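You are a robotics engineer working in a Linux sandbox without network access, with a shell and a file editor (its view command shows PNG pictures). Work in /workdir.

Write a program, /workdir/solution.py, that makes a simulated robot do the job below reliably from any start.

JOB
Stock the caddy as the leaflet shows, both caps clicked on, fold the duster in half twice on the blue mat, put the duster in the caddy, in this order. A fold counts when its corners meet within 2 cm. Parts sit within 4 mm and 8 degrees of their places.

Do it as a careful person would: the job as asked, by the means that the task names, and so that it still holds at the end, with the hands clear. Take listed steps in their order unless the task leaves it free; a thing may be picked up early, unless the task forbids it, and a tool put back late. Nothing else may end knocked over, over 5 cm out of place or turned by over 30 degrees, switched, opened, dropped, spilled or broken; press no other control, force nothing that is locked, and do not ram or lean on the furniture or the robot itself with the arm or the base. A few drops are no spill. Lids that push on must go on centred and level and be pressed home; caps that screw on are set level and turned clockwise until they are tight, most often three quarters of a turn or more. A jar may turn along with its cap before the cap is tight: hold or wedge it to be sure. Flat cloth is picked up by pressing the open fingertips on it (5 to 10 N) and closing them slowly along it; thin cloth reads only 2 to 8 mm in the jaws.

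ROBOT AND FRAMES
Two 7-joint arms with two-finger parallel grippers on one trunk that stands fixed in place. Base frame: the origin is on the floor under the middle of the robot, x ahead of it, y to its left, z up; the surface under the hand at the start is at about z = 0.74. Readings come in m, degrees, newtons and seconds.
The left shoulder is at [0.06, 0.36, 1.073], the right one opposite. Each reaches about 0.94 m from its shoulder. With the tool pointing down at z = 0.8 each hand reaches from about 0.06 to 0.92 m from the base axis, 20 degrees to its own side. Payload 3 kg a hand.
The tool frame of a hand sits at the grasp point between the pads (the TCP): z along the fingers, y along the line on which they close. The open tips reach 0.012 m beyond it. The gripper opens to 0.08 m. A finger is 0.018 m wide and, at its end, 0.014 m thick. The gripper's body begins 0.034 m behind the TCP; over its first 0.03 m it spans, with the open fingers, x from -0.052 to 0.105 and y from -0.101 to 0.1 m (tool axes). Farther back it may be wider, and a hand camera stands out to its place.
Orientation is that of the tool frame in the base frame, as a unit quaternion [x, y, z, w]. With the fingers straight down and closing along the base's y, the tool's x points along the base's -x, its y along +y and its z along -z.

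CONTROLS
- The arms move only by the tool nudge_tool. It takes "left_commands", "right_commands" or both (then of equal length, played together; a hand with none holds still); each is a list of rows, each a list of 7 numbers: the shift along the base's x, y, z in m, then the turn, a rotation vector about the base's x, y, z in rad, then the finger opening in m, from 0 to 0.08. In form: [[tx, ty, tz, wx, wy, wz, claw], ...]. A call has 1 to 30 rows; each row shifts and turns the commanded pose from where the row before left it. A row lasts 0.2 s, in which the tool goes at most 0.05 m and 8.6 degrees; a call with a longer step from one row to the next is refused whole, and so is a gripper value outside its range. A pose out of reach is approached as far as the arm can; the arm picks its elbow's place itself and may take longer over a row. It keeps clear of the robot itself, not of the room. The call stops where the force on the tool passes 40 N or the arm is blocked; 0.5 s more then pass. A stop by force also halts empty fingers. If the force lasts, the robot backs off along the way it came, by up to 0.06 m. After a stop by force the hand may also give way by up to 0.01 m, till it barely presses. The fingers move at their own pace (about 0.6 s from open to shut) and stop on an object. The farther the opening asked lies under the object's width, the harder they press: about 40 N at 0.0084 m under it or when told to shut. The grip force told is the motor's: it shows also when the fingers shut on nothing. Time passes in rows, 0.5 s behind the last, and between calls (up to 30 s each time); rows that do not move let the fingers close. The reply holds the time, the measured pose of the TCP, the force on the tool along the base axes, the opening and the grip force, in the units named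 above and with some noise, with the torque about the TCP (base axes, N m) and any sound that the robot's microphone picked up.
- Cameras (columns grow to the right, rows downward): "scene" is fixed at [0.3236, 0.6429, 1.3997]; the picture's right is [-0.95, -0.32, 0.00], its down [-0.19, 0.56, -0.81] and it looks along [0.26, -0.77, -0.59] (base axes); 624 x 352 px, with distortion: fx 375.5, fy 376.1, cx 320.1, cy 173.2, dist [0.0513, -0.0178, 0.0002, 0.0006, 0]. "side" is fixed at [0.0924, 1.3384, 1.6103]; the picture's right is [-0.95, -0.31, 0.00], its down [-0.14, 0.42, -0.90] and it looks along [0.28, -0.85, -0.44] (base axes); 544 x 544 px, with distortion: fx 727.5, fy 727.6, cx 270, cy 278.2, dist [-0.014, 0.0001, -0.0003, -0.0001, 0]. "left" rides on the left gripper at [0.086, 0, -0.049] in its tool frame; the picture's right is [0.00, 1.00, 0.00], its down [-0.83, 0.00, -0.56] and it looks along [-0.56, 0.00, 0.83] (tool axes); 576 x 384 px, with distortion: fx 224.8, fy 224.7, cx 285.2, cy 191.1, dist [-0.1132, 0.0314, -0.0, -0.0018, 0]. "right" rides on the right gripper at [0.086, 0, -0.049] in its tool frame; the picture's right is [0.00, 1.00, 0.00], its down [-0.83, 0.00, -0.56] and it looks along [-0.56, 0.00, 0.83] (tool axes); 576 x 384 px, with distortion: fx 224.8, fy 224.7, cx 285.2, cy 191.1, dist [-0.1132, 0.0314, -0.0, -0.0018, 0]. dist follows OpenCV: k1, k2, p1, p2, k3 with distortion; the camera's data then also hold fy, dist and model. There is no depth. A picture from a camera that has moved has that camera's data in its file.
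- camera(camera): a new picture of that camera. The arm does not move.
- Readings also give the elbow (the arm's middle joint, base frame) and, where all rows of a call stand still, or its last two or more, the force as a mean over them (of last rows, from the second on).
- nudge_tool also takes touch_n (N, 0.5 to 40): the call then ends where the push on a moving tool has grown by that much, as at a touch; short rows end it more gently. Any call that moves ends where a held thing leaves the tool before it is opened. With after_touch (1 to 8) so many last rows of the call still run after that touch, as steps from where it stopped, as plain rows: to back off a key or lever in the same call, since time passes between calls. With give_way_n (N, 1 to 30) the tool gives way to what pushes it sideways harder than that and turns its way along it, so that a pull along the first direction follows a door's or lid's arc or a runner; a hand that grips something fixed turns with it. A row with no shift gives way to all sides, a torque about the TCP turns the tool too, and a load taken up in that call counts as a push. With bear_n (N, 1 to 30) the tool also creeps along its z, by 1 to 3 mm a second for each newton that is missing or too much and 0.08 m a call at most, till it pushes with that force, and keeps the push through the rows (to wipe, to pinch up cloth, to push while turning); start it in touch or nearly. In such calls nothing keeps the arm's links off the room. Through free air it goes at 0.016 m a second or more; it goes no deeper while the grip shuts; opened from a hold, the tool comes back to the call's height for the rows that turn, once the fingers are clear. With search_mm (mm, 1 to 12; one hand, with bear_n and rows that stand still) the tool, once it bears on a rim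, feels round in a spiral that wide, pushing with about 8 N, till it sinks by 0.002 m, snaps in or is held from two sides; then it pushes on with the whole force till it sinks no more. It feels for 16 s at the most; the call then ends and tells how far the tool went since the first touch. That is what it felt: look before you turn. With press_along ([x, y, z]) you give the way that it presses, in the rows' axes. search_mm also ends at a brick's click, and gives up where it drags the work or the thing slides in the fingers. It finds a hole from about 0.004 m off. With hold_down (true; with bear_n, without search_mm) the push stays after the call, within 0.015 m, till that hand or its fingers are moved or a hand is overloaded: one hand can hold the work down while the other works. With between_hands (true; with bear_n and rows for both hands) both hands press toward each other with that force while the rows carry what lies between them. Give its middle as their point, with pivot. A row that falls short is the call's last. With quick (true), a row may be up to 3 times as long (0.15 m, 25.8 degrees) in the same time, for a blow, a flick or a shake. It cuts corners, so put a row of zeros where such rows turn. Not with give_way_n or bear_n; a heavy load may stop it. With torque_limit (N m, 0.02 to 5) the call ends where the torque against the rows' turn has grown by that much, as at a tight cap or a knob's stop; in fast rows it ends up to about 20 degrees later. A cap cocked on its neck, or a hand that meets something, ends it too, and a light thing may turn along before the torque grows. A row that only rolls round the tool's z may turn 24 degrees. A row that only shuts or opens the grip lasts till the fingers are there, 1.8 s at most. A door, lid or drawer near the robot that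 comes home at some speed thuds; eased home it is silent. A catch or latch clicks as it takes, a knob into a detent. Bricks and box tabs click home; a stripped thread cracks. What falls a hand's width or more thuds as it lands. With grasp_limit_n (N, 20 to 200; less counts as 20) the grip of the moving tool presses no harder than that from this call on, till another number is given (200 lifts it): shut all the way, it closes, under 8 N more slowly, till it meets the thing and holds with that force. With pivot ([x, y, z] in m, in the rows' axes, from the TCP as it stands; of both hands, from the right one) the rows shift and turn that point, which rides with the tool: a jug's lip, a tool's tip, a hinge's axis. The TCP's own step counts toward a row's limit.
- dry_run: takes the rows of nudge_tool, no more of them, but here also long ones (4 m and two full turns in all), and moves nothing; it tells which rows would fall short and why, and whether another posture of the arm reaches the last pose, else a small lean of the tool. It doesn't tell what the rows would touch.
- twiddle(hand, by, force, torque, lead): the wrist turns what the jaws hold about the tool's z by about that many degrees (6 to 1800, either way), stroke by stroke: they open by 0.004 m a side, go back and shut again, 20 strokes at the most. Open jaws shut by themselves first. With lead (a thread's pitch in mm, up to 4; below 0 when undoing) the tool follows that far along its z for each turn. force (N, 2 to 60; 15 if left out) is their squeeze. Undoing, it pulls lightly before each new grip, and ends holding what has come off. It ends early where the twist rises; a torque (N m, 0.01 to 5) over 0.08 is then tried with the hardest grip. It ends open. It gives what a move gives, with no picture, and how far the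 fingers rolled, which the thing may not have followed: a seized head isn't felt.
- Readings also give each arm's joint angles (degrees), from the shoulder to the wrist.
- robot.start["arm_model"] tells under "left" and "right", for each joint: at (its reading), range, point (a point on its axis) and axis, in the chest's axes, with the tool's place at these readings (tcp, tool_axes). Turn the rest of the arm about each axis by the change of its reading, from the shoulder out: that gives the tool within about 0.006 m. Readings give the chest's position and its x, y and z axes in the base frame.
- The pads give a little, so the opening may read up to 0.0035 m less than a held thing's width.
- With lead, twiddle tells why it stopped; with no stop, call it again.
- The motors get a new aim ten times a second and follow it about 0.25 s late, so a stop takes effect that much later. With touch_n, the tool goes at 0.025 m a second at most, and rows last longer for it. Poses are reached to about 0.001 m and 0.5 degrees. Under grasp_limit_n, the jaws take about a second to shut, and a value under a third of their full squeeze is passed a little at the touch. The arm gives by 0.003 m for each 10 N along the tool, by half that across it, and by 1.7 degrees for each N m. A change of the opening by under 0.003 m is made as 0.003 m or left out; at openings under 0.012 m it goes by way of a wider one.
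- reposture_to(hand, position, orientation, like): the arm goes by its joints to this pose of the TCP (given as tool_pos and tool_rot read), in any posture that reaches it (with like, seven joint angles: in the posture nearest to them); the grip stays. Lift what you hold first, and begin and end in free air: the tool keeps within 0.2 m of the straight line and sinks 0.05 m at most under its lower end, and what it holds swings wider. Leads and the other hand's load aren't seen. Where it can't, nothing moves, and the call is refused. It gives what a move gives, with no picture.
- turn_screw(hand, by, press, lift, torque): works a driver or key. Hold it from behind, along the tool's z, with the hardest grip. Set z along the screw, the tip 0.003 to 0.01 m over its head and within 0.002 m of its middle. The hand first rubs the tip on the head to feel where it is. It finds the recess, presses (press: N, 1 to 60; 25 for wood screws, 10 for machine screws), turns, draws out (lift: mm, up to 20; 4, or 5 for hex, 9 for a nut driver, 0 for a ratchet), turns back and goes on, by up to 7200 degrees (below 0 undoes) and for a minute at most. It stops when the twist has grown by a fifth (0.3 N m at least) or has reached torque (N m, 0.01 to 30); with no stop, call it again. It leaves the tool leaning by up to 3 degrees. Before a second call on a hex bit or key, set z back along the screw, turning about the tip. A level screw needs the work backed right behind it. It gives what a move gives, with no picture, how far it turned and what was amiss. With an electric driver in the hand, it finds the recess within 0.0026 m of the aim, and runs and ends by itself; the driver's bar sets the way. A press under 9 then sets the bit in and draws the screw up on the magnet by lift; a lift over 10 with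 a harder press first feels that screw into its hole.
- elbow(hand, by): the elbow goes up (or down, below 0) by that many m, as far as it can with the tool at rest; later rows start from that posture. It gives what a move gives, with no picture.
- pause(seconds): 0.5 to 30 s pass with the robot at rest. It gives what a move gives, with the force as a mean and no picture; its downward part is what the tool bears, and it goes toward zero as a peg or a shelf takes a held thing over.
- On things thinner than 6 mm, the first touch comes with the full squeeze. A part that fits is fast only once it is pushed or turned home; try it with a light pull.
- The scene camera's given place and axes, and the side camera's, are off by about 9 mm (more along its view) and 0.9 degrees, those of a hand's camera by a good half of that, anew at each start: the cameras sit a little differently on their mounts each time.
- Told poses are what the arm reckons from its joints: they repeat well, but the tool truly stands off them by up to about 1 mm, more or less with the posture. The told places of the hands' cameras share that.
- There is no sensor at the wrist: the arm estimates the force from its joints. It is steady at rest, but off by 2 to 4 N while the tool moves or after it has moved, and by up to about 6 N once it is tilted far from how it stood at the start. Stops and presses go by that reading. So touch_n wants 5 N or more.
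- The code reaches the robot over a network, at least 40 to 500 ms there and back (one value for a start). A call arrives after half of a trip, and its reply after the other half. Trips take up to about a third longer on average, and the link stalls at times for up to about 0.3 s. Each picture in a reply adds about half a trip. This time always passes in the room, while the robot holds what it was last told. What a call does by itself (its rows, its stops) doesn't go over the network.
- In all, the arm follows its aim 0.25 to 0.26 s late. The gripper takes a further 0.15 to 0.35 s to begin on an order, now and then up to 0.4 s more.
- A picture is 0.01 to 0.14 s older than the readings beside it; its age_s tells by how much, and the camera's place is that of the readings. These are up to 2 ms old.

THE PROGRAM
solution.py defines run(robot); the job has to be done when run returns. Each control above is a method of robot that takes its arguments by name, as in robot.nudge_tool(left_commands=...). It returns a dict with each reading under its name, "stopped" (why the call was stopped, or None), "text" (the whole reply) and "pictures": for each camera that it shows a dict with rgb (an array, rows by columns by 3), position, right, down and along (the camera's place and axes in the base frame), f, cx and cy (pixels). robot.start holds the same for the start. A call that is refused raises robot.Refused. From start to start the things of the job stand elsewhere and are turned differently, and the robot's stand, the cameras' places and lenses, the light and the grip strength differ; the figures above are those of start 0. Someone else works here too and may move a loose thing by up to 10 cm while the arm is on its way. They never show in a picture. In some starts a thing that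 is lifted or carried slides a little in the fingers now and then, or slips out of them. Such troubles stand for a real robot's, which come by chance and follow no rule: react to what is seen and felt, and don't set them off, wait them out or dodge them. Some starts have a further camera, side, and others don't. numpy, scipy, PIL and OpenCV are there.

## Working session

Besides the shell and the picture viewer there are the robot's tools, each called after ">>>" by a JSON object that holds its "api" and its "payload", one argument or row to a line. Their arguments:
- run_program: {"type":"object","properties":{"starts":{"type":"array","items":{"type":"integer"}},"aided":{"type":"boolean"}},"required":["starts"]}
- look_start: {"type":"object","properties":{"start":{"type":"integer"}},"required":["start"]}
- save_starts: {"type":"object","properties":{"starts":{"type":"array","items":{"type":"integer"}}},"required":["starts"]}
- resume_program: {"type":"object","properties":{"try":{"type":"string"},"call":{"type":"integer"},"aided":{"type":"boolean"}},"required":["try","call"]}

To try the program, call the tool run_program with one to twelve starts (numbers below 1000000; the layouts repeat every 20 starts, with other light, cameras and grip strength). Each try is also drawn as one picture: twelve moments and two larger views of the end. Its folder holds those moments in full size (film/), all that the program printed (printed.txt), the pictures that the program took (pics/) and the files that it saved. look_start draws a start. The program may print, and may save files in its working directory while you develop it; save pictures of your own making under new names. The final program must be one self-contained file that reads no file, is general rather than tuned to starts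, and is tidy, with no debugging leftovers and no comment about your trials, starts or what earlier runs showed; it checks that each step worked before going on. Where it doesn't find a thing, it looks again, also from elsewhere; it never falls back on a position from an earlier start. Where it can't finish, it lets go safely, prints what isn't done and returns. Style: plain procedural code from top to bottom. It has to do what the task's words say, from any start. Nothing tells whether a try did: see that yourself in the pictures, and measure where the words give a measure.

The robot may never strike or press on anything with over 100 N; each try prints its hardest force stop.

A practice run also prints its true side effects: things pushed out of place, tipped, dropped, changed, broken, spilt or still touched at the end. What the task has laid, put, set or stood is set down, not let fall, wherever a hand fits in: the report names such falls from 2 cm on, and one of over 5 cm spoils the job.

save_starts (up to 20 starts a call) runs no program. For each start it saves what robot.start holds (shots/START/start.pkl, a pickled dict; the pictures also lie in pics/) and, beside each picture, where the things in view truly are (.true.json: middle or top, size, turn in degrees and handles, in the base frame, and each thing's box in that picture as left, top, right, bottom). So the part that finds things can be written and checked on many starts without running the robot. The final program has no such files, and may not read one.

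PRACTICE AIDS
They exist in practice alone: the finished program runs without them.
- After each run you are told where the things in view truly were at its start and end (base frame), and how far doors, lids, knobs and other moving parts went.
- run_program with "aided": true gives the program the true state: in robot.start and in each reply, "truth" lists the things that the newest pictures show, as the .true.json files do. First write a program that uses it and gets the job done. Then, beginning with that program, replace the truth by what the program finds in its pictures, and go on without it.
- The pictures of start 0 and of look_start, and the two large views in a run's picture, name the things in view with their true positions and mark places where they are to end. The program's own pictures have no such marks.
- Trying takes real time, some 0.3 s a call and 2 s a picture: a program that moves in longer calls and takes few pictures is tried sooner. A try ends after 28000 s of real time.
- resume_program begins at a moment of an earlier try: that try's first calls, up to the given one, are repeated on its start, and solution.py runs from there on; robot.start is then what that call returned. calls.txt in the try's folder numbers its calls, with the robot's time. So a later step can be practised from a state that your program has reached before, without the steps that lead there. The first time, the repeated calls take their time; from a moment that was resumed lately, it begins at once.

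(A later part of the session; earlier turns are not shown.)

```bash
cd /workdir && cat src/d_stock.py
```

```text
# ---------------------------------------------------------------- keeping the hand clear

# The hand as boxes in the tool frame: from x, to x, half the width in y, from and to how far behind the TCP.
HAND_BOXES = [(-0.024, 0.024, 0.103, 0.034, 0.11), (-0.033, 0.033, 0.103, 0.06, 0.15),
              (-0.053, 0.0, 0.022, 0.044, 0.1), (0.0, 0.107, 0.02, 0.038, 0.1)]
HAND_CORNERS = np.vstack([grid(box[:2], (-box[2], box[2]), (-box[3], -box[4])) for box in HAND_BOXES])
SHELF_CORNER = np.array([0.2, -0.03])            # of the shelves beside the table, from the mat's near right corner


def arm_points(hand, place, along):
    """Where the wrist and the elbow come to be, and the side to which the forearm bulges."""
    knuckle = place - 0.207 * along - SHOULDERS[hand]
    outward = unit(knuckle - (knuckle @ along) * along)
    wrist = knuckle - 0.088 * outward
    span, way = np.linalg.norm(wrist), unit(wrist)
    ahead = (span ** 2 + 0.327 ** 2 - 0.393 ** 2) / (2 * span)
    elbow = ahead * way + np.sqrt(max(0.327 ** 2 - ahead ** 2, 0)) * unit(UP - way[2] * way)
    return wrist + SHOULDERS[hand], elbow + SHOULDERS[hand], np.cross(along, outward) * np.sign(SHOULDERS[hand][1])


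def spare_reach(hand, place, angles):
    """How far the arm is from being stretched or folded up in this pose; negative where it cannot take it."""
    yaw, lean = np.append(angles, 0)[:2]
    if abs(yaw - middle_yaw(hand, place)) > 150 - abs(lean):
        return -1.0
    wrist = arm_points(hand, place, facing(*np.ravel(angles)).apply(UP))[0]
    span = np.linalg.norm(wrist - SHOULDERS[hand])
    return min(0.705 - span, span - 0.24)


def wrist_balls(hand, place, along):
    """Balls (x, y, z, radius) that fill the wrist and the forearm."""
    wrist, elbow, bulge = arm_points(hand, place, along)
    back = unit(elbow - wrist)
    return np.array([(*(place - behind * along), 0.048) for behind in (0.13, 0.16, 0.19, 0.22, 0.25)]
                    + [(*wrist, 0.06), (*(wrist + 0.06 * bulge), 0.05), (*(wrist + 0.06 * bulge + 0.1 * back), 0.04),
                       (*(wrist + 0.2 * back), 0.065)])


def arm_balls(hand, place, angles):
    """The whole hand and forearm as balls, for the other hand to keep clear of."""
    turn = facing(*np.ravel(angles))
    skin = np.vstack([grid(np.linspace(low, high, 3), np.linspace(-half, half, int(half / 0.015) + 1), (-near, -far))
                      for low, high, half, near, far in HAND_BOXES])
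    return np.vstack([np.c_[place + turn.apply(skin), np.zeros(len(skin))],
                      wrist_balls(hand, place, turn.apply(UP)) + (0, 0, 0, 0.022)])


def clearance(hand, place, angles, opening, points):
    """How near the hand and the forearm come to points or balls."""
    turn = facing(*np.ravel(angles))
    local = turn.inv().apply(points[:, :3] - place)
    fingers = [(-0.01, 0.01, opening / 2 + 0.015, -TIP, 0.01), (-0.012, 0.012, opening / 2 + 0.028, 0.01, 0.04)]
    gaps = [np.linalg.norm(points[:, :3] - ball[:3], axis=1) - ball[3] for ball in wrist_balls(hand, place, turn.apply(UP))]
    for low, high, half, near, far in HAND_BOXES + fingers:
        outside = np.abs(local - ((low + high) / 2, 0, -(near + far) / 2)) - ((high - low) / 2, half, (far - near) / 2)
        gaps.append(np.linalg.norm(np.maximum(outside, 0), axis=1) + np.minimum(outside.max(axis=1), 0))
    return np.min(gaps - points[:, 3:].sum(axis=1), initial=1.0)


def room_around(job, hand, place, angles, opening, points):
    """How near the arm comes to the points, the table and the shelves."""
    turn = facing(*np.ravel(angles))
    wrist, elbow, _ = arm_points(hand, place, turn.apply(UP))
    corners = place + turn.apply(HAND_CORNERS)
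    beyond = on_mat(job, np.vstack([corners, place - 0.26 * turn.apply(UP), wrist])) - SHELF_CORNER
    shelves = np.linalg.norm(np.maximum(beyond, 0), axis=1) + np.minimum(beyond.max(axis=1), 0)
    shelves[-2:] -= 0.052
    post = np.linalg.norm(on_mat(job, elbow) - SHELF_CORNER + 0.02) - 0.17
    return min(clearance(hand, place, angles, opening, points), shelves.min(), post, corners[:, 2].min() - TABLE)


def obstacles(job, but=()):
    """Points on the leaflet, the post of the shelves, the caddy and the parts."""
    board = board_points(np.linspace(-LEAFLET_HALF, LEAFLET_HALF, 22), np.linspace(0, 1, 16))
    prop = np.array([(0.193 - 0.1 * k, y, 0.185 * k) for y in (-0.19, 0.19) for k in np.linspace(0, 1, 8)])
    post = grid(*SHELF_CORNER, np.arange(0, 0.7, 0.015))
    rim = np.linspace(-0.09, 0.09, 13)
    caddy = np.vstack([grid(np.linspace(-0.032, 0.032, 5), rim, BLOCK_TOP), grid(TRAY_MIDDLE - 0.09, rim, 0.02),
                       grid(TRAY_MIDDLE + rim, (-0.09, 0.09), 0.02)])
    points = [placed(np.vstack([board, prop]), job["leaflet"]), placed(post, job["mat"]), placed(caddy, job["caddy"])]
    return np.vstack(points + [hull_of(name, *pose) for name, pose in job["parts"].items() if name not in but])


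def travel(job, hand, goal, angles, claw=None):
    """Goes up, across and down to the goal, on a way that keeps clear of everything; returns why it stopped."""
    angles = np.append(angles, [0, 0])[:3]
    start, start_angles, points = tool_pos(job, hand), tool_angles(job, hand), obstacles(job)
    inward = unit(mat_point(job, 0.1, 0.35) - (start + goal)[:2] / 2)
    ways = []
    for extra, aside in ((0, 0), (0.05, 0), (0, 0.07), (0.1, 0), (0.05, 0.07), (0.05, 0.14), (0.16, 0), (0.22, 0.07)):
        height = min(max(start[2], goal[2], TABLE + 0.13) + extra, max(start[2], goal[2], TABLE + 0.36)) - TABLE
        way = [(at(start, height), start_angles), (at(goal, height), angles), (goal, angles)]
        if aside:
            way[1:1] = [(at(start[:2] + aside * inward, height), start_angles), (at(goal[:2] + aside * inward, height), angles)]
        gaps = [room_around(job, hand, first + k * (last - first), first_angles + k * (last_angles - first_angles), OPEN, points)
                for (first, first_angles), (last, last_angles) in zip(way, way[1:-1]) for k in np.linspace(0, 1, 13)]
        ways.append((min(gaps), way))
        if min(gaps) >= min(0.012, gaps[0] - 0.002, gaps[-1] - 0.002):
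            break
    return follow(job, {hand: max(ways, key=lambda way: way[0])[1]}, claw=claw, rest=1) or tuck_elbow(job, hand)


def look_from(job, xy, height, yaw, lean=0.0):
    """A picture of the right hand's camera from about this pose, drawn toward the open mat where need be."""
    points, inward = obstacles(job), unit(mat_point(job, 0.15, 0.35) - xy[:2])
    for k in range(16):
        place = at(xy[:2] + 0.015 * k * inward, height)
        if room_around(job, "right", place, (yaw, lean), OPEN, points) > 0.015 and spare_reach("right", place, (yaw, lean)) > 0:
            break
    travel(job, "right", place, (yaw, lean))
    return look(job, "right")


def best_angles(job, place, opening, but, leans, lift):
    """The yaw and lean with which the right hand has most room at a place and above it."""
    points = obstacles(job, but)
    points = points[np.linalg.norm(points[:, :2] - place[:2], axis=1) < 0.35]
    yaw_now, outward = tool_angles(job, "right")[0], middle_yaw("right", place) - 45

    def merit(angles):
        reach = min(spare_reach("right", place + rise * UP, angles) for rise in (0, lift))
        if reach < 0:
            return reach - 1
        room = min(room_around(job, "right", place + rise * UP, angles, opening, points) for rise in (0, lift / 2, lift))
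        from_duster = clearance("right", place, angles, opening, job["heap"])
        bumps = sum(np.linalg.norm(place[:2] - spot[:2]) < 0.03 and np.abs(angles - tried).max() < 25 for spot, tried in job["bumps"])
        return (min(room, 0.016) + 0.3 * min(from_duster, 0.012) + 0.2 * min(reach, 0.015) - 1e-4 * abs(angles[1])
                - 1e-5 * abs(angles[0] - yaw_now) - 4e-5 * max(abs(angles[0] - outward) - 80, 0) - 0.02 * bumps)

    return max(grid(outward + np.arange(-105, 186, 7.5), leans), key=merit)


# ---------------------------------------------------------------- stocking the caddy

def find_heap(job, views):
    """Points inside the crumpled duster."""
    points = placed(grid(np.arange(0, 0.5, 0.012), np.arange(0, MAT_SIZE[1], 0.012), (0.005, 0.02, 0.035, 0.05)), job["mat"])
    pixels = [project(view, points)[:, None] for view in views]
    seen = np.array([sample(view["masks"]["seen"], own)[:, 0] for view, own in zip(views, pixels)])
    yellow = np.array([sample(view["masks"]["yellow"], own)[:, 0] for view, own in zip(views, pixels)])
    return points[(yellow * seen).sum(axis=0) > np.maximum(0.8 * seen.sum(axis=0), 1.5)]


def survey(job):
    """Finds the mat, the leaflet, the caddy and the parts, and how the right hand's camera sits on its mount."""
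    views = [make_view(job, hand, job["now"]["pictures"][hand]) for hand in HANDS]
    follow(job, {hand: [(at(tool_pos(job, hand), 0.38), None)] for hand in HANDS})
    for ahead in (0.42, 0.58, 0.32):
        follow(job, {"left": [(at((ahead, 0.32), 0.38), -70)], "right": [(at((ahead, -0.2), 0.4), (0, -15))]}, rest=1)
        views += [look(job, hand) for hand in HANDS]
        job["mat"], mat_rating = find_mat(views)
        job["caddy"], caddy_rating = find_caddy(views, (*mat_point(job, 0.25, 0.25), 0), (0.24, 0.24, 180))
        if min(mat_rating, caddy_rating) > 0.4:
            break
    else:
        raise RuntimeError("the mat or the caddy was not found")
    job["leaflet"], _ = find_leaflet(job, views)
    views += [look_from(job, mat_point(job, ahead, left), 0.26, yaw) for ahead, left, yaw in ((0.16, 0.42, 0), (0.3, 0.28, 0))]
    for _ in range(3):
        close = [look_from(job, job["caddy"][:2] + ahead * heading(yaw), height, yaw)
                 for yaw, height, ahead in ((0, 0.24, 0.0), (-75, 0.13, 0.02), (0, 0.13, 0.0), (0, 0.13, 0.07), (80, 0.13, 0.02))]
        values, share = calibrate(job, close, find_caddy(close, job["caddy"], (0.12, 0.12, 36))[0])
        print("calib", values.round(3), round(share, 2))
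        if share > 0.75:
            break
        job["caddy"], _ = find_caddy(close[-1:], job["caddy"], (0.12, 0.12, 36))
    else:
        raise RuntimeError("the holes of the caddy were not found")
    job["caddy"], job["mount"]["right"] = values[:3], values[3:]
    views = [mounted(view, values[3:]) for view in views[1:-2:2] + views[-2:] + close]
    job["mat"], _ = find_mat(views, job["mat"])
    job["leaflet"], _ = find_leaflet(job, views)
    job["heap"] = find_heap(job, views)
    job["duster"] = job["heap"].mean(axis=0)[:2] if len(job["heap"]) else mat_point(job, 0.2, 0.5)
    for name in PARTS:
        pose, rating = find_standing(job, views, name, mat_point(job, 0.3, 0.33), 0.33)
        print(name, pose[0].round(4), round(rating, 2))
        if rating > 0.2:
            job["parts"][name] = pose


def update_things(job, view, held=None):
    """Follows the caddy and the loose parts that the view shows, in case someone has moved them."""
    pose, share = fit_caddy(job, view, job["caddy"])
    outline = caddy_outline(view, job["caddy"])
    near = np.linalg.norm(view["place"][:2] - job["caddy"][:2]) < 0.22
    if near and share < 0.5 and unhidden(job, outline).mean() > 0.5:
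        pose, share = fit_caddy(job, view, match_holes(view, find_caddy([view], job["caddy"], (0.12, 0.12, 48))[0]))
        print("caddy sought", pose, share)
    if near and share > 0.6 and unhidden(job, outline).mean() > 0.4:
        job["caddy"] = pose
        job["parts"].update({name: (seat_of(job, name), UP) for name in job["stocked"]})
    for name, (foot, axis) in list(job["parts"].items()):
        rating, count = rate_part([past_others(job, view, name)], name, foot, axis)
        if name not in job["stocked"] + [held] and count[0] > 0.9 and rating[0] < 0.2:
            pose, rating = find_standing(job, [view], name, foot, 0.12)
            print("  moved?", name, pose[0].round(4), round(rating, 2))
            if rating > 0.55:
                job["parts"][name] = pose


def search_part(job, name):
    """Looks for a part from one place after another."""
    views = []
    job["parts"].pop(name, None)
    for ahead, left, yaw in ((0.14, 0.36, 0), (0.28, 0.2, 0), (0.24, 0.42, -60), (0.2, 0.36, 80), (0.08, 0.2, 20)):
        views.append(look_from(job, mat_point(job, ahead, left), 0.24, yaw))
        pose, rating = find_standing(job, views, name, mat_point(job, 0.3, 0.33), 0.38)
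        print("  search", name, pose[0].round(4), round(rating, 2))
        if len(views) > 1 and rating > 0.4:
            job["parts"][name] = pose
            return
    raise RuntimeError(f"the {name} was not found")


def seat_of(job, name):
    """Where the foot of a part belongs."""
    part = PARTS[name]
    if "on" in part:
        return seat_of(job, part["on"]) + part["seat"] / 1000 * UP
    return placed([(0, HOLES[part["hole"]][0], FLOOR)], job["caddy"])[0]


def pick_part(job, name):
    """Grips a standing part; returns its foot and axis in the tool frame, or None."""
    part = PARTS[name]
    width, grip = part["radius"] / 500, part["grip"] / 1000
    opening = width + 0.018
    hover = max(0.125, part["height"] / 1000 + 0.035)
    for _ in range(4):
        if name not in job["parts"]:
            search_part(job, name)
        before = {other: pose[0] for other, pose in job["parts"].items()}
        angles = best_angles(job, at(before[name], grip), opening, [name], (0, 10, 20, 30, -15, -30), 0.12)
        side = heading(angles[0] + 90)
        side = 0.05 * side * np.sign(side @ (mat_point(job, 0.15, 0.35) - before[name][:2])) * (angles[1] < -10)
        travel(job, "right", at(before[name][:2] + side, hover), angles, opening)
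        view = look(job, "right")
        update_things(job, view)
        pose, rating = find_standing(job, [view], name, job["parts"][name][0], 0.02)
        print("hover", name, angles.round(), pose[0].round(4), round(rating, 2))
        if rating < 0.4:
            del job["parts"][name]
            continue
        job["parts"][name] = pose
        if all(np.linalg.norm(job["parts"][other][0] - foot) < 0.006 for other, foot in before.items()):
            break
    else:
        return None

    grip = max(grip, 0.014 + 0.006 * abs(np.sin(np.radians(angles[1]))))
    if follow(job, {"right": [(at(pose[0], hover), angles), (at(pose[0], grip), angles)]}, step=0.02, rest=1):
        job["bumps"].append((pose[0], angles))
        return None
    set_claw(job, ["right"], 0, grasp_limit_n=24 if "on" in part else 30)
    print("  grip", tool_pos(job, "right"), jaw_width(job, "right"))
    if abs(jaw_width(job, "right") - width + 0.001) > 0.004:
        set_claw(job, ["right"], opening)
        return None
    del job["parts"][name]
    into_tool = tool_rot(job, "right").inv()
    return into_tool.apply(pose[0] - tool_pos(job, "right")) * (1, 0, 1), unit(into_tool.apply(UP) * (1, 0, 1))


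def held_pose(job, held):
    return tool_pos(job, "right") + tool_rot(job, "right").apply(held[0]), tool_rot(job, "right").apply(held[1])


def still_held(job, name):
    return jaw_width(job, "right") > 0.008


def track_held(job, view, name, held):
    """How the part lies in the fingers now: it may have slid or swung between the pads."""
    def slid(values):
        values = np.asarray(values, float)
        swing = Rotation.from_rotvec(values[..., 3:] * (0, 1, 0), degrees=True)
        return swing.apply(held[0]) + values[..., :3], swing.apply(held[1])

    def pose_of(values):
        return held_pose(job, slid(values))

    (foot, axis), share = fit_part(job, [view], name, pose_of, [np.zeros(4)], (0.0005, 0.0003, 0.0015, 0.3))
    first = share
    if share < 0.8:
        rough, _ = best_pose(lambda values: rate_part([view], name, *pose_of(values))[0],
                             (0, 0, 0.004, 0), (0.009, 0, 0.021, 40), (0.003, 1, 0.003, 5))
        starts = [rough + (x, 0, -0.6 * x, swing) for x in (-0.004, 0, 0.004) for swing in (-6, 0, 6)]
        starts += [(0, 0, down, swing) for down in (0, 0.003, 0.006) for swing in (-6, 0, 6)]
        moved, moved_share = fit_part(job, [view], name, pose_of, starts, (0.002, 0.0003, 0.003, 6))
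        if moved_share > share + 0.12:
            (foot, axis), share = moved, moved_share
    into_tool = tool_rot(job, "right").inv()
    new = into_tool.apply(foot - tool_pos(job, "right")), into_tool.apply(axis)
    print("  held", round(first, 2), round(share, 2), ((new[0] - held[0]) * 1000).round(1), (57.3 * (new[1] - held[1])).round(1))
    return new, share


def bring_over(job, held, goal, yaw):
    """The hand's place and angles that set the held part upright with its foot at the goal."""
    angles = (yaw, np.degrees(np.arctan2(-held[1][0], -held[1][2])))
    return goal - facing(*angles).apply(held[0]), angles


def push_home(job, name, held, seat):
    """Lowers the part into its hole or clicks the cap on; returns whether it is home."""
    def left_to_go():
        return held_pose(job, held)[0][2] - seat[2]

    is_cap = "on" in PARTS[name]
    job["heard"] = ""
    shift(job, "right", -(left_to_go() + 0.004) * UP, step=0.0025, touch_n=6)
    print("  touch", round(left_to_go(), 4), job["heard"], ((held_pose(job, held)[0] - seat) * 1000).round(1))
    if left_to_go() > 0.006:
        play(job, {"right": [[0] * 7] * 4}, bear_n=6, search_mm=4, press_along=[0, 0, -1])
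        shift(job, "right", -(left_to_go() + 0.004) * UP, step=0.0025, touch_n=6)
        print("  searched", round(left_to_go(), 4), job["heard"], ((held_pose(job, held)[0] - seat) * 1000).round(1))
    if is_cap and "snap" not in job["heard"] and left_to_go() < 0.006:
        shift(job, "right", -(left_to_go() + 0.011) * UP, step=0.0015, touch_n=28)
        print("  pressed", round(left_to_go(), 4), job["heard"])
    return "snap" in job["heard"] if is_cap else left_to_go() < 0.006


def is_seated(job, view, name):
    """Whether the view shows the part in its place; its exact foot is noted."""
    seat = seat_of(job, name)
    (foot, _), share = fit_part(job, [view], name, lambda xy: (np.append(xy, seat[2]), UP), [seat[:2]], (0.003, 0.003), BLOCK_TOP + 0.003)
    print("  seated", name, ((foot - seat) * 1000).round(1), round(share, 2))
    return share > 0.5 and np.linalg.norm(foot - seat) < 0.008


def place_part(job, name, held):
    """Carries the held part to its place and lets go of it there."""
    part = PARTS[name]
    base = part.get("on")
    opening = part["radius"] / 500 + (0.03 if base else 0.012)
    mouth = (PARTS[base]["height"] - part["seat"]) / 1000 if base else BLOCK_TOP - FLOOR
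    shift(job, "right", (TABLE + 0.118 - held_pose(job, held)[0][2]) * UP, step=0.025)
    for _ in range(4):
        if not still_held(job, name):
            break
        place, (_, lean) = bring_over(job, held, seat_of(job, name), 0)
        yaw = best_angles(job, at(seat_of(job, name), place[2] - TABLE), opening, [base], [lean], 0.06)[0]
        if travel(job, "right", *bring_over(job, held, seat_of(job, name) + (mouth + 0.015) * UP, yaw)) and still_held(job, name):
            job["bumps"].append((seat_of(job, name), (yaw, lean)))
            continue
        if not still_held(job, name):
            break
        view, planned = look(job, "right"), seat_of(job, name)
        held, _ = track_held(job, view, name, held)
        job["parts"][name] = held_pose(job, held)
        update_things(job, view, name)
        del job["parts"][name]
        seat = seat_of(job, name)
        print("  over", yaw.round(), job["caddy"].round(4))
        if np.linalg.norm(seat - planned) > 0.008:
            continue
        move(job, "right", *bring_over(job, held, seat + (mouth + 0.003) * UP, yaw), step=0.006, rest=1)
        if push_home(job, name, held, seat):
            break
        shift(job, "right", (mouth + 0.02) * UP, step=0.01)
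    else:
        raise RuntimeError(f"the {name} does not go into its place")
    set_claw(job, ["right"], opening)
    move(job, "right", at(tool_pos(job, "right"), max(0.135, tool_pos(job, "right")[2] - TABLE)), step=0.02, rest=1)


def stock_part(job, name):
    for _ in range(6):
        held = pick_part(job, name)
        if held is None:
            continue
        place_part(job, name, held)
        view = look(job, "right")
        update_things(job, view)
        if is_seated(job, view, name):
            job["stocked"].append(name)
            job["parts"][name] = (seat_of(job, name), UP)
            return
    raise RuntimeError(f"the {name} is not in its place")
```

```bash
cd /workdir && cat src/e_cloth.py
```

```text
# ---------------------------------------------------------------- spreading the duster

PINCH = 0.03                     # the opening with which the fingertips are set on the cloth
WIDE_PINCH = 0.044
ANY_TURN = (0, 25, -25, 45, -45, 70, -70, 90, -90, 135, -135, 180)


def work_line(job):
    """How far from the mat's right edge the middle of the free part of the mat lies."""
    caddy = placed(grid((BLOCK_HALF[0], TRAY_MIDDLE - BLOCK_HALF[1]), (-BLOCK_HALF[1], BLOCK_HALF[1]), 0), job["caddy"])
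    return max((on_mat(job, caddy)[:, 1].max() + MAT_SIZE[1]) / 2, MAT_SIZE[1] - 0.18)


def work_front(job):
    """How far from the mat's near edge the spread duster is to begin."""
    return np.clip(on_mat(job, job["leaflet"])[0] - 0.35, 0.035, max(0.05, 0.31 - job["mat"][0]))


def park(job, hand):
    """Takes a hand out of the other's way."""
    if hand == "left":
        place = at((0.45, max(mat_point(job, 0, MAT_SIZE[1])[1] + 0.22, 0.38)), 0.3)
    else:
        place = at((0.45, job["mat"][1] + 0.14), 0.3)
    if np.linalg.norm(tool_pos(job, hand) - place) > 0.05:
        travel(job, hand, place, -70 if hand == "left" else 45)


def area_of(outline):
    return cv2.contourArea(outline.astype(np.float32), True)


def duster_outline(job, view, height):
    """The duster's outline, anticlockwise in steps of 2 mm, or None."""
    ahead, left = np.arange(-0.1, 0.62, 0.001), np.arange(-0.02, 0.9, 0.001)
    pixels = project(view, placed(grid(ahead, left, height), job["mat"])).reshape(len(ahead), len(left), 2)
    yellow = sample(view["masks"]["yellow"], pixels) > 0.5
    yellow = cv2.morphologyEx(yellow.astype(np.uint8), cv2.MORPH_OPEN, np.ones((3, 3)))
    yellow = cv2.morphologyEx(yellow, cv2.MORPH_CLOSE, np.ones((5, 5)))
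    contour = max(cv2.findContours(yellow, cv2.RETR_EXTERNAL, cv2.CHAIN_APPROX_NONE)[0], key=cv2.contourArea, default=None)
    if contour is None or cv2.contourArea(contour) < 3000:
        return None
    line = placed(np.c_[ahead[contour[:, 0, 1]], left[contour[:, 0, 0]], np.zeros(len(contour))], job["mat"])[:, :2]
    line = ndimage.gaussian_filter1d(line[::int(np.sign(area_of(line)))], 1.5, axis=0, mode="wrap")
    along = np.cumsum(np.linalg.norm(line - np.roll(line, 1, axis=0), axis=1))
    steps = np.arange(0, along[-1], 0.002)
    return np.c_[np.interp(steps, along, line[:, 0], period=along[-1]), np.interp(steps, along, line[:, 1], period=along[-1])]


def look_down(job, xy, height):
    """A view with the right hand's camera straight above this place."""
    yaw = min(165, middle_yaw("right", xy) + 110)
    return look_from(job, xy - facing(yaw, -24).apply(CAMERA_PLACE)[:2], height, yaw, -24)


def see_duster(job, level=0.002):
    """The duster's outline, which lies so high, as seen from above it."""
    park(job, "left")
    for _ in range(5):
        job["claw"]["right"] = OPEN
        view = look_down(job, job["duster"], 0.33)
        outline = duster_outline(job, view, level)
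        if outline is None:
            job["duster"] = mat_point(job, 0.2, 0.6 if on_mat(job, job["duster"])[1] < 0.4 else 0.25)
            continue
        aim, job["duster"] = job["duster"], (outline.min(axis=0) + outline.max(axis=0)) / 2
        if np.linalg.norm(job["duster"] - aim) < 0.06:
            job["view"] = view; report(job, outline)  # dev
            return outline
    raise RuntimeError("the duster was not found")


def tips_of(outline):
    """The outline's outward corners, each with how much it looks like a corner of the cloth itself."""
    def turning(reach):
        before, after = outline - np.roll(outline, reach, axis=0), np.roll(outline, -reach, axis=0) - outline
        return wrap(bearing(after.T) - bearing(before.T)), after - before

    (near, _), (middle, inward), (far, _) = turning(5), turning(11), turning(20)
    sharp = near + middle
    tips = []
    for index in np.flatnonzero((sharp == ndimage.maximum_filter1d(sharp, 15, mode="wrap")) & (middle > 25)):
        square = np.exp(-((middle[index] - 88) / 22) ** 2 - ((far[index] - middle[index] - 3) / 25) ** 2
                        - (max(middle[index] - near[index] - 8, 0) / 20) ** 2)
        tips.append({"index": index, "place": outline[index], "inward": unit(inward[index]), "turn": middle[index],
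                     "corner": max(square, 0.45 * np.clip((middle[index] - 40) / 60, 0, 1))})
    return tips


def pair_merit(outline, first, second):
    """How much it promises to lift the duster by two tips, the second of which follows the first."""
    chord = second["place"] - first["place"]
    between = np.roll(outline, -first["index"], axis=0)[:(second["index"] - first["index"]) % len(outline) + 1]
    bulge = (between - first["place"]) @ heading(bearing(chord) - 90)
    length = np.linalg.norm(chord)
    straight = np.exp(-(bulge.max() / 0.012) ** 2 - (bulge.min() / 0.025) ** 2)
    corners = first["corner"] + second["corner"] + 2 * first["corner"] * second["corner"]
    return (0.1 < length < 0.275) * (0.15 + corners) * (0.25 + straight) * (0.1 + length)


def within_reach(hand, place, angles):
    """The angles, tilted toward or away from the shoulder as far as it takes to reach the place."""
    across = np.append(heading(bearing(place - SHOULDERS[hand]) - 90), 0)
    options = []
    for tilt in (0, 8, -8, 16, -16, 24, -24, 32, 40):
        yaw, pitch, roll = (Rotation.from_rotvec(tilt * across, degrees=True) * facing(*angles) * DOWN.inv()).as_euler("ZYX", degrees=True)
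        options.append(np.array([angles[0] + wrap(yaw - angles[0]), -pitch, roll]))
    return max(options, key=lambda option: min(spare_reach(hand, place, option), 0.012))


def plan_hands(job, spots, yaws, opening, turns=(0, 180)):
    """The cost and the angles with which the hands best work at their spots, near their yaws; None if they cannot."""
    points, options = obstacles(job), {}
    for hand, spot in spots.items():
        place, options[hand] = at(spot, TIP), []
        for turn, lean in grid(turns, (0, 10, 20, -10, -20, -30)):
            off_middle = wrap(yaws[hand] + turn - middle_yaw(hand, place))
            angles = np.array([middle_yaw(hand, place) + off_middle, lean, 0])
            if (min(spare_reach(hand, place + rise * UP, angles) for rise in (0, 0.08)) > 0.005
                    and room_around(job, hand, place, angles, opening, points) > 0.008):
                askew = abs(turn if len(spots) == 2 else wrap(turn, 180))
                options[hand].append((askew / 90 + abs(lean) / 60 + abs(off_middle) / 2000, angles))
        options[hand].sort(key=lambda option: option[0])
    if len(spots) == 1:
        return next(((cost, {hand: angles}) for cost, angles in options[hand]), None)
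    plans = []
    for left_cost, left in options["left"][:20]:
        balls = arm_balls("left", at(spots["left"], TIP), left)
        for right_cost, right in options["right"][:20]:
            gap = clearance("right", at(spots["right"], TIP), right, opening, balls)
            if gap > 0.01:
                plans.append((left_cost + right_cost + 25 * max(0.03 - gap, 0), {"left": left, "right": right}))
    return min(plans, key=lambda plan: plan[0], default=None)


def plan_one_hand(job, spot, yaw, opening, turns=(0, 180)):
    """The hand that best works alone at the spot and its angles, or None."""
    plans = [(plan[0] + 0.2 * (hand == "left"), hand, plan[1][hand]) for hand in HANDS
             if (plan := plan_hands(job, {hand: spot}, {hand: yaw}, opening, turns))]
    return min(plans, key=lambda plan: plan[0])[1:] if plans else None


def hover_over(job, spots, angles, opening):
    """Brings the hands just above their spots, and the other one out of the way; returns whether they got there."""
    for hand in HANDS:
        if hand not in spots:
            park(job, hand)
    for hand in sorted(spots, reverse=True):
        first = beside(spots["left"], spots["right"]) if hand == "left" and len(spots) == 2 else spots[hand]
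        if travel(job, hand, at(first, 0.1), angles[hand], opening):
            return False
    follow(job, {hand: [(at(spot, height), angles[hand]) for height in (0.1, 0.04)] for hand, spot in spots.items()}, step=0.025)
    return all(np.linalg.norm(tool_pos(job, hand)[:2] - spot) < 0.006 for hand, spot in spots.items())


def beside(left, right):
    """Where the left hand waits while the right one comes or goes."""
    away = left + 0.12 * unit(unit(left - right) + (0, 1)) - SHOULDERS["left"][:2]
    return SHOULDERS["left"][:2] + unit(away) * np.clip(np.linalg.norm(away), 0.36, 0.76)


def press_on(job, hands, force, **options):
    """Sets the fingertips on the cloth with this force."""
    follow(job, {hand: [(at(tool_pos(job, hand), TIP + 0.001), None)] for hand in hands}, step=0.005, touch_n=6)
    play(job, {hand: [[0] * 6 + [job["claw"][hand]]] * 5 for hand in hands}, bear_n=force, **options)


def lift_to(job, hands, height, **options):
    follow(job, {hand: [(at(tool_pos(job, hand), height), None)] for hand in hands}, **options)


def pinch(job, spots, angles, opening):
    """Pinches up the cloth at the spots; returns whether every hand has got hold of it."""
    if not hover_over(job, spots, angles, opening):
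        return False
    for deeper in (0, 0.006, 0.012):
        empty = [hand for hand in spots if not holds_cloth(job, hand)]
        if not empty:
            break
        if deeper:
            follow(job, {hand: [(at(spots[hand] + deeper * unit(job["duster"] - spots[hand]), 0.04), None)] for hand in empty},
                   claw=opening + deeper, rest=2)
        press_on(job, empty, 8)
        closing = [[0] * 6 + [width] for width in np.linspace(opening + deeper, 0, 6)[1:]]
        play(job, {hand: closing for hand in empty}, bear_n=8, grasp_limit_n=200)
        lift_to(job, empty, 0.03, step=0.01, rest=2)
        print("  pinched", job["now"]["clock"], [jaw_width(job, hand) for hand in spots])
    return all(holds_cloth(job, hand) for hand in spots)


def holds_cloth(job, hand):
    return job["claw"][hand] == 0 and jaw_width(job, hand) > 0.0008


def let_go(job, hands, opening=PINCH):
    set_claw(job, hands, opening)
    lift_to(job, hands, max(0.08, *(tool_pos(job, hand)[2] - TABLE for hand in hands)), step=0.02)


def withdraw(job, hands):
    if len(hands) == 2:
        move(job, "left", at(beside(*(tool_pos(job, hand)[:2] for hand in HANDS)), max(0.12, tool_pos(job, "left")[2] - TABLE)))
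    park(job, "left")


def lay_out(job, hands):
    """Lifts the held duster till it hangs free, and draws it toward the robot while it sinks onto the mat."""
    angles = {hand: tool_angles(job, hand) for hand in hands}
    middle, line = np.mean([tool_pos(job, hand)[:2] for hand in hands], axis=0), work_line(job)
    offsets = {hand: tool_pos(job, hand)[:2] - middle for hand in hands}
    both = len(hands) == 2
    turn = wrap(job["mat"][2] + 90 - bearing(offsets["left"])) if both else 0
    length = 0.27 if both else 0.34
    front = work_front(job)
    far = min(on_mat(job, job["leaflet"])[0] - 0.03, front + 0.11 + length)

    def poses(centre, height, share=1):
        legs = {}
        for hand in hands:
            place = at(centre + placed([(*offsets[hand], 0)], (0, 0, share * turn))[0, :2], height)
            yaw = np.clip(angles[hand][0] + share * turn, *middle_yaw(hand, place) + np.array([-115, 115]))
            legs[hand] = place, within_reach(hand, place, np.array([yaw, *angles[hand][1:]]))
        return legs

    def go(way, **options):
        return follow(job, {hand: [legs[hand] for legs in way] for hand in hands}, **options)

    start = mat_point(job, front + 0.2, line)
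    go([poses(middle, 0.2, 0)] + [poses(middle + k * (start - middle), length + 0.06, k) for k in (0, 0.25, 0.5, 0.75, 1)], step=0.03)
    if both:
        offsets = {hand: 0.123 * unit(offset) for hand, offset in offsets.items()}
        go([poses(start, length + 0.06)], step=0.003, touch_n=6)
        half = np.linalg.norm(tool_pos(job, "left") - tool_pos(job, "right")) / 2 - 0.003
        offsets = {hand: half * unit(offset) for hand, offset in offsets.items()}
        print("  stretched", round(2 * half, 3), [jaw_width(job, hand) for hand in hands], [tool_force(job, hand)[1] for hand in hands])
    go([poses(mat_point(job, far, line), length + 0.04)], step=0.03, rest=4)
    go([poses(mat_point(job, ahead, line), height) for ahead, height in
        ((far - 0.01, length), (front + length - 0.05, length - 0.05), (front + 0.025, 0.028))], step=0.025)
    job["duster"] = mat_point(job, front + length / 2, line)


def spot_inside(outline, place, depth=0.023):
    """The point nearest to the place that lies so deep inside the outline, or as deep as it can."""
    spots = place + grid(*[np.arange(-0.06, 0.061, 0.002)] * 2)
    depths = np.array([cv2.pointPolygonTest(outline.astype(np.float32), tuple(spot), True) for spot in spots])
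    return spots[np.argmin(np.linalg.norm(spots - place, axis=1) + 4 * np.maximum(depth - depths, 0))]


def choose_grip(job, outline):
    """Where the hands are to take hold of the duster next, and with which angles."""
    tips = tips_of(outline)
    for tip in tips:
        tip["spot"] = spot_inside(outline, tip["place"])
        tip["trust"] = 0.4 ** sum(np.linalg.norm(tip["spot"] - spot) < 0.02 for spot in job["misses"])
    pairs = sorted(((pair_merit(outline, first, second) * first["trust"] * second["trust"], i, k)
                    for i, first in enumerate(tips) for k, second in enumerate(tips)), reverse=True)
    plans = []
    for merit, i, k in pairs[:6]:
        for left, right in ((tips[i]["spot"], tips[k]["spot"]), (tips[k]["spot"], tips[i]["spot"])):
            way, spots = bearing(left - right), {"left": left, "right": right}
            if merit > max([0.06] + [plan[0] for plan in plans]) and abs(wrap(way - 90)) < 110:
                plan = plan_hands(job, spots, {"left": way + 180, "right": way}, PINCH, ANY_TURN)
                if plan:
                    plans.append((merit / (1 + 0.2 * plan[0] + 0.002 * abs(wrap(way - 90))), spots, plan[1]))
    print(" pairs", [round(float(m), 2) for m, i, k in pairs[:3]], [round(float(plan[0]), 2) for plan in plans])
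    if plans:
        return max(plans, key=lambda plan: plan[0])[1:]
    middle = outline.mean(axis=0)
    for tip in sorted(tips, key=lambda tip: -tip["trust"] * (tip["corner"] + 8 * np.linalg.norm(tip["place"] - middle))):
        plan = plan_one_hand(job, tip["spot"], bearing(tip["inward"]), PINCH, ANY_TURN)
        if plan:
            return {plan[0]: tip["spot"]}, {plan[0]: plan[1]}
    raise RuntimeError("the duster is out of reach")


def corners_of(outline):
    """Where the four sides of the outline meet: near right, far right, far left, near left."""
    box = cv2.boxPoints(cv2.minAreaRect(outline.astype(np.float32))).astype(float)
    box = box[::int(np.sign(area_of(box)))]
    box = np.roll(box, -np.argmax([unit(side)[0] for side in np.roll(box, -1, axis=0) - box]), axis=0)
    lines = []
    for start, end in zip(box, np.roll(box, -1, axis=0)):
        way = bearing(end - start)
        share = (outline - start) @ heading(way) / np.linalg.norm(end - start)
        inward = (outline - start) @ heading(way + 90)
        side = outline[(np.abs(share - 0.5) < 0.36) & (inward < inward.max() / 2)]
        side = side if len(side) > 5 else np.array([start, end])
        dx, dy, x, y = cv2.fitLine(1000 * side.astype(np.float32), cv2.DIST_HUBER, 0, 0.01, 0.01).ravel()
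        lines.append((-dy, dx, (dx * y - dy * x) / 1000))
    lines = np.array(lines, float)
    return np.array([np.linalg.lstsq(lines[[i - 1, i], :2], lines[[i - 1, i], 2], rcond=None)[0] for i in range(4)])


def sides_of(corners):
    """The lengths of the right, far, left and near side."""
    return np.linalg.norm(np.roll(corners, -1, axis=0) - corners, axis=1)


def missing_at(outline, corners):
    """How far each corner lies outside the outline."""
    return np.array([-cv2.pointPolygonTest(outline.astype(np.float32), tuple(corner), True) for corner in corners])


def rolled(angles, way, roll):
    """The angles rolled so that the finger that lies toward way is the higher one."""
    return np.array([*angles[:2], roll * np.sign(heading(angles[0] + 90) @ way)])


def sweep(job, ends, ways, angles):
    """One finger holds the cloth while the other strokes it out to its edge, which turns back what lies folded over."""
    starts = {hand: ends[hand] - OPEN * ways[hand] for hand in ends}
    follow(job, {hand: [(at(starts[hand], 0.06), rolled(angles[hand], ways[hand], 1.5))] for hand in ends}, claw=0.012, rest=2)
    lift_to(job, ends, 0.03)
    press_on(job, ends, 4)
    play(job, {hand: [[*0.0034 * ways[hand], 0, 0, 0, 0, opening] for opening in np.linspace(0.0188, OPEN, 10)]
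               + [[0] * 6 + [OPEN]] for hand in ends}, bear_n=4)
    lift_to(job, ends, 0.07, step=0.02)


def smooth(job, end, way):
    """Strokes the cloth out to this point of its edge with one hand."""
    spot = end - 0.06 * way
    plan = plan_one_hand(job, spot, bearing(way) + 90, OPEN)
    if plan:
        hand, angles = plan
        park(job, HANDS[hand == "left"])
        if not travel(job, hand, at(spot, 0.08), angles, 0.012):
            sweep(job, {hand: end}, {hand: way}, {hand: angles})


def smooth_corners(job, corners, which):
    for i in which:
        smooth(job, corners[i], unit(unit(corners[i] - corners[i - 1]) + unit(corners[i] - corners[i - 3])))


def lies_spread(job, outline, ears):
    """Whether the duster lies open and square to the mat, with no more than so much missing at its corners."""
    corners = corners_of(outline)
    sides = sides_of(corners)
    askew = wrap(bearing((np.roll(corners, -1, axis=0) - corners).T) - job["mat"][2], 90)
    print("  spread?", (1000 * sides).round(), askew.round(), (1000 * missing_at(outline, corners)).round())
    return (sides.min() > 0.225 and sides[1::2].min() > 0.25 and np.abs(askew).max() < 15 and np.ptp(askew) < 7
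            and area_of(outline) > 0.9 * area_of(corners) and np.all(missing_at(outline, corners) < ears))


def spread_duster(job):
    """Lifts and lays out the duster until it lies flat; returns its outline."""
    for _ in range(ROUNDS):
        outline = see_duster(job)
        if lies_spread(job, outline, 0.034):
            corners = corners_of(outline)
            sides, ears = sides_of(corners), np.flatnonzero(missing_at(outline, corners) > 0.007)
            hems = [(near, far) for near, far, side in ((0, 1, 0), (3, 2, 2)) if sides[side] < sides[1::2].mean() - 0.009]
            for near, far in hems:
                smooth(job, corners[near] + 0.012 * unit(corners[3 - near] - corners[near]), unit(corners[near] - corners[far]))
            smooth_corners(job, corners, ears)
            if hems or len(ears):
                outline = see_duster(job)
            if lies_spread(job, outline, 0.009):
                return outline
        spots, angles = choose_grip(job, outline)
        draw(job, outline, spots, angles)
        if pinch(job, spots, angles, PINCH):
            lay_out(job, list(spots))
            job["misses"] = []
        else:
            job["misses"] += [spot for hand, spot in spots.items() if not holds_cloth(job, hand)]
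        let_go(job, spots)
        withdraw(job, spots)
    raise RuntimeError("the duster does not lie flat")
```

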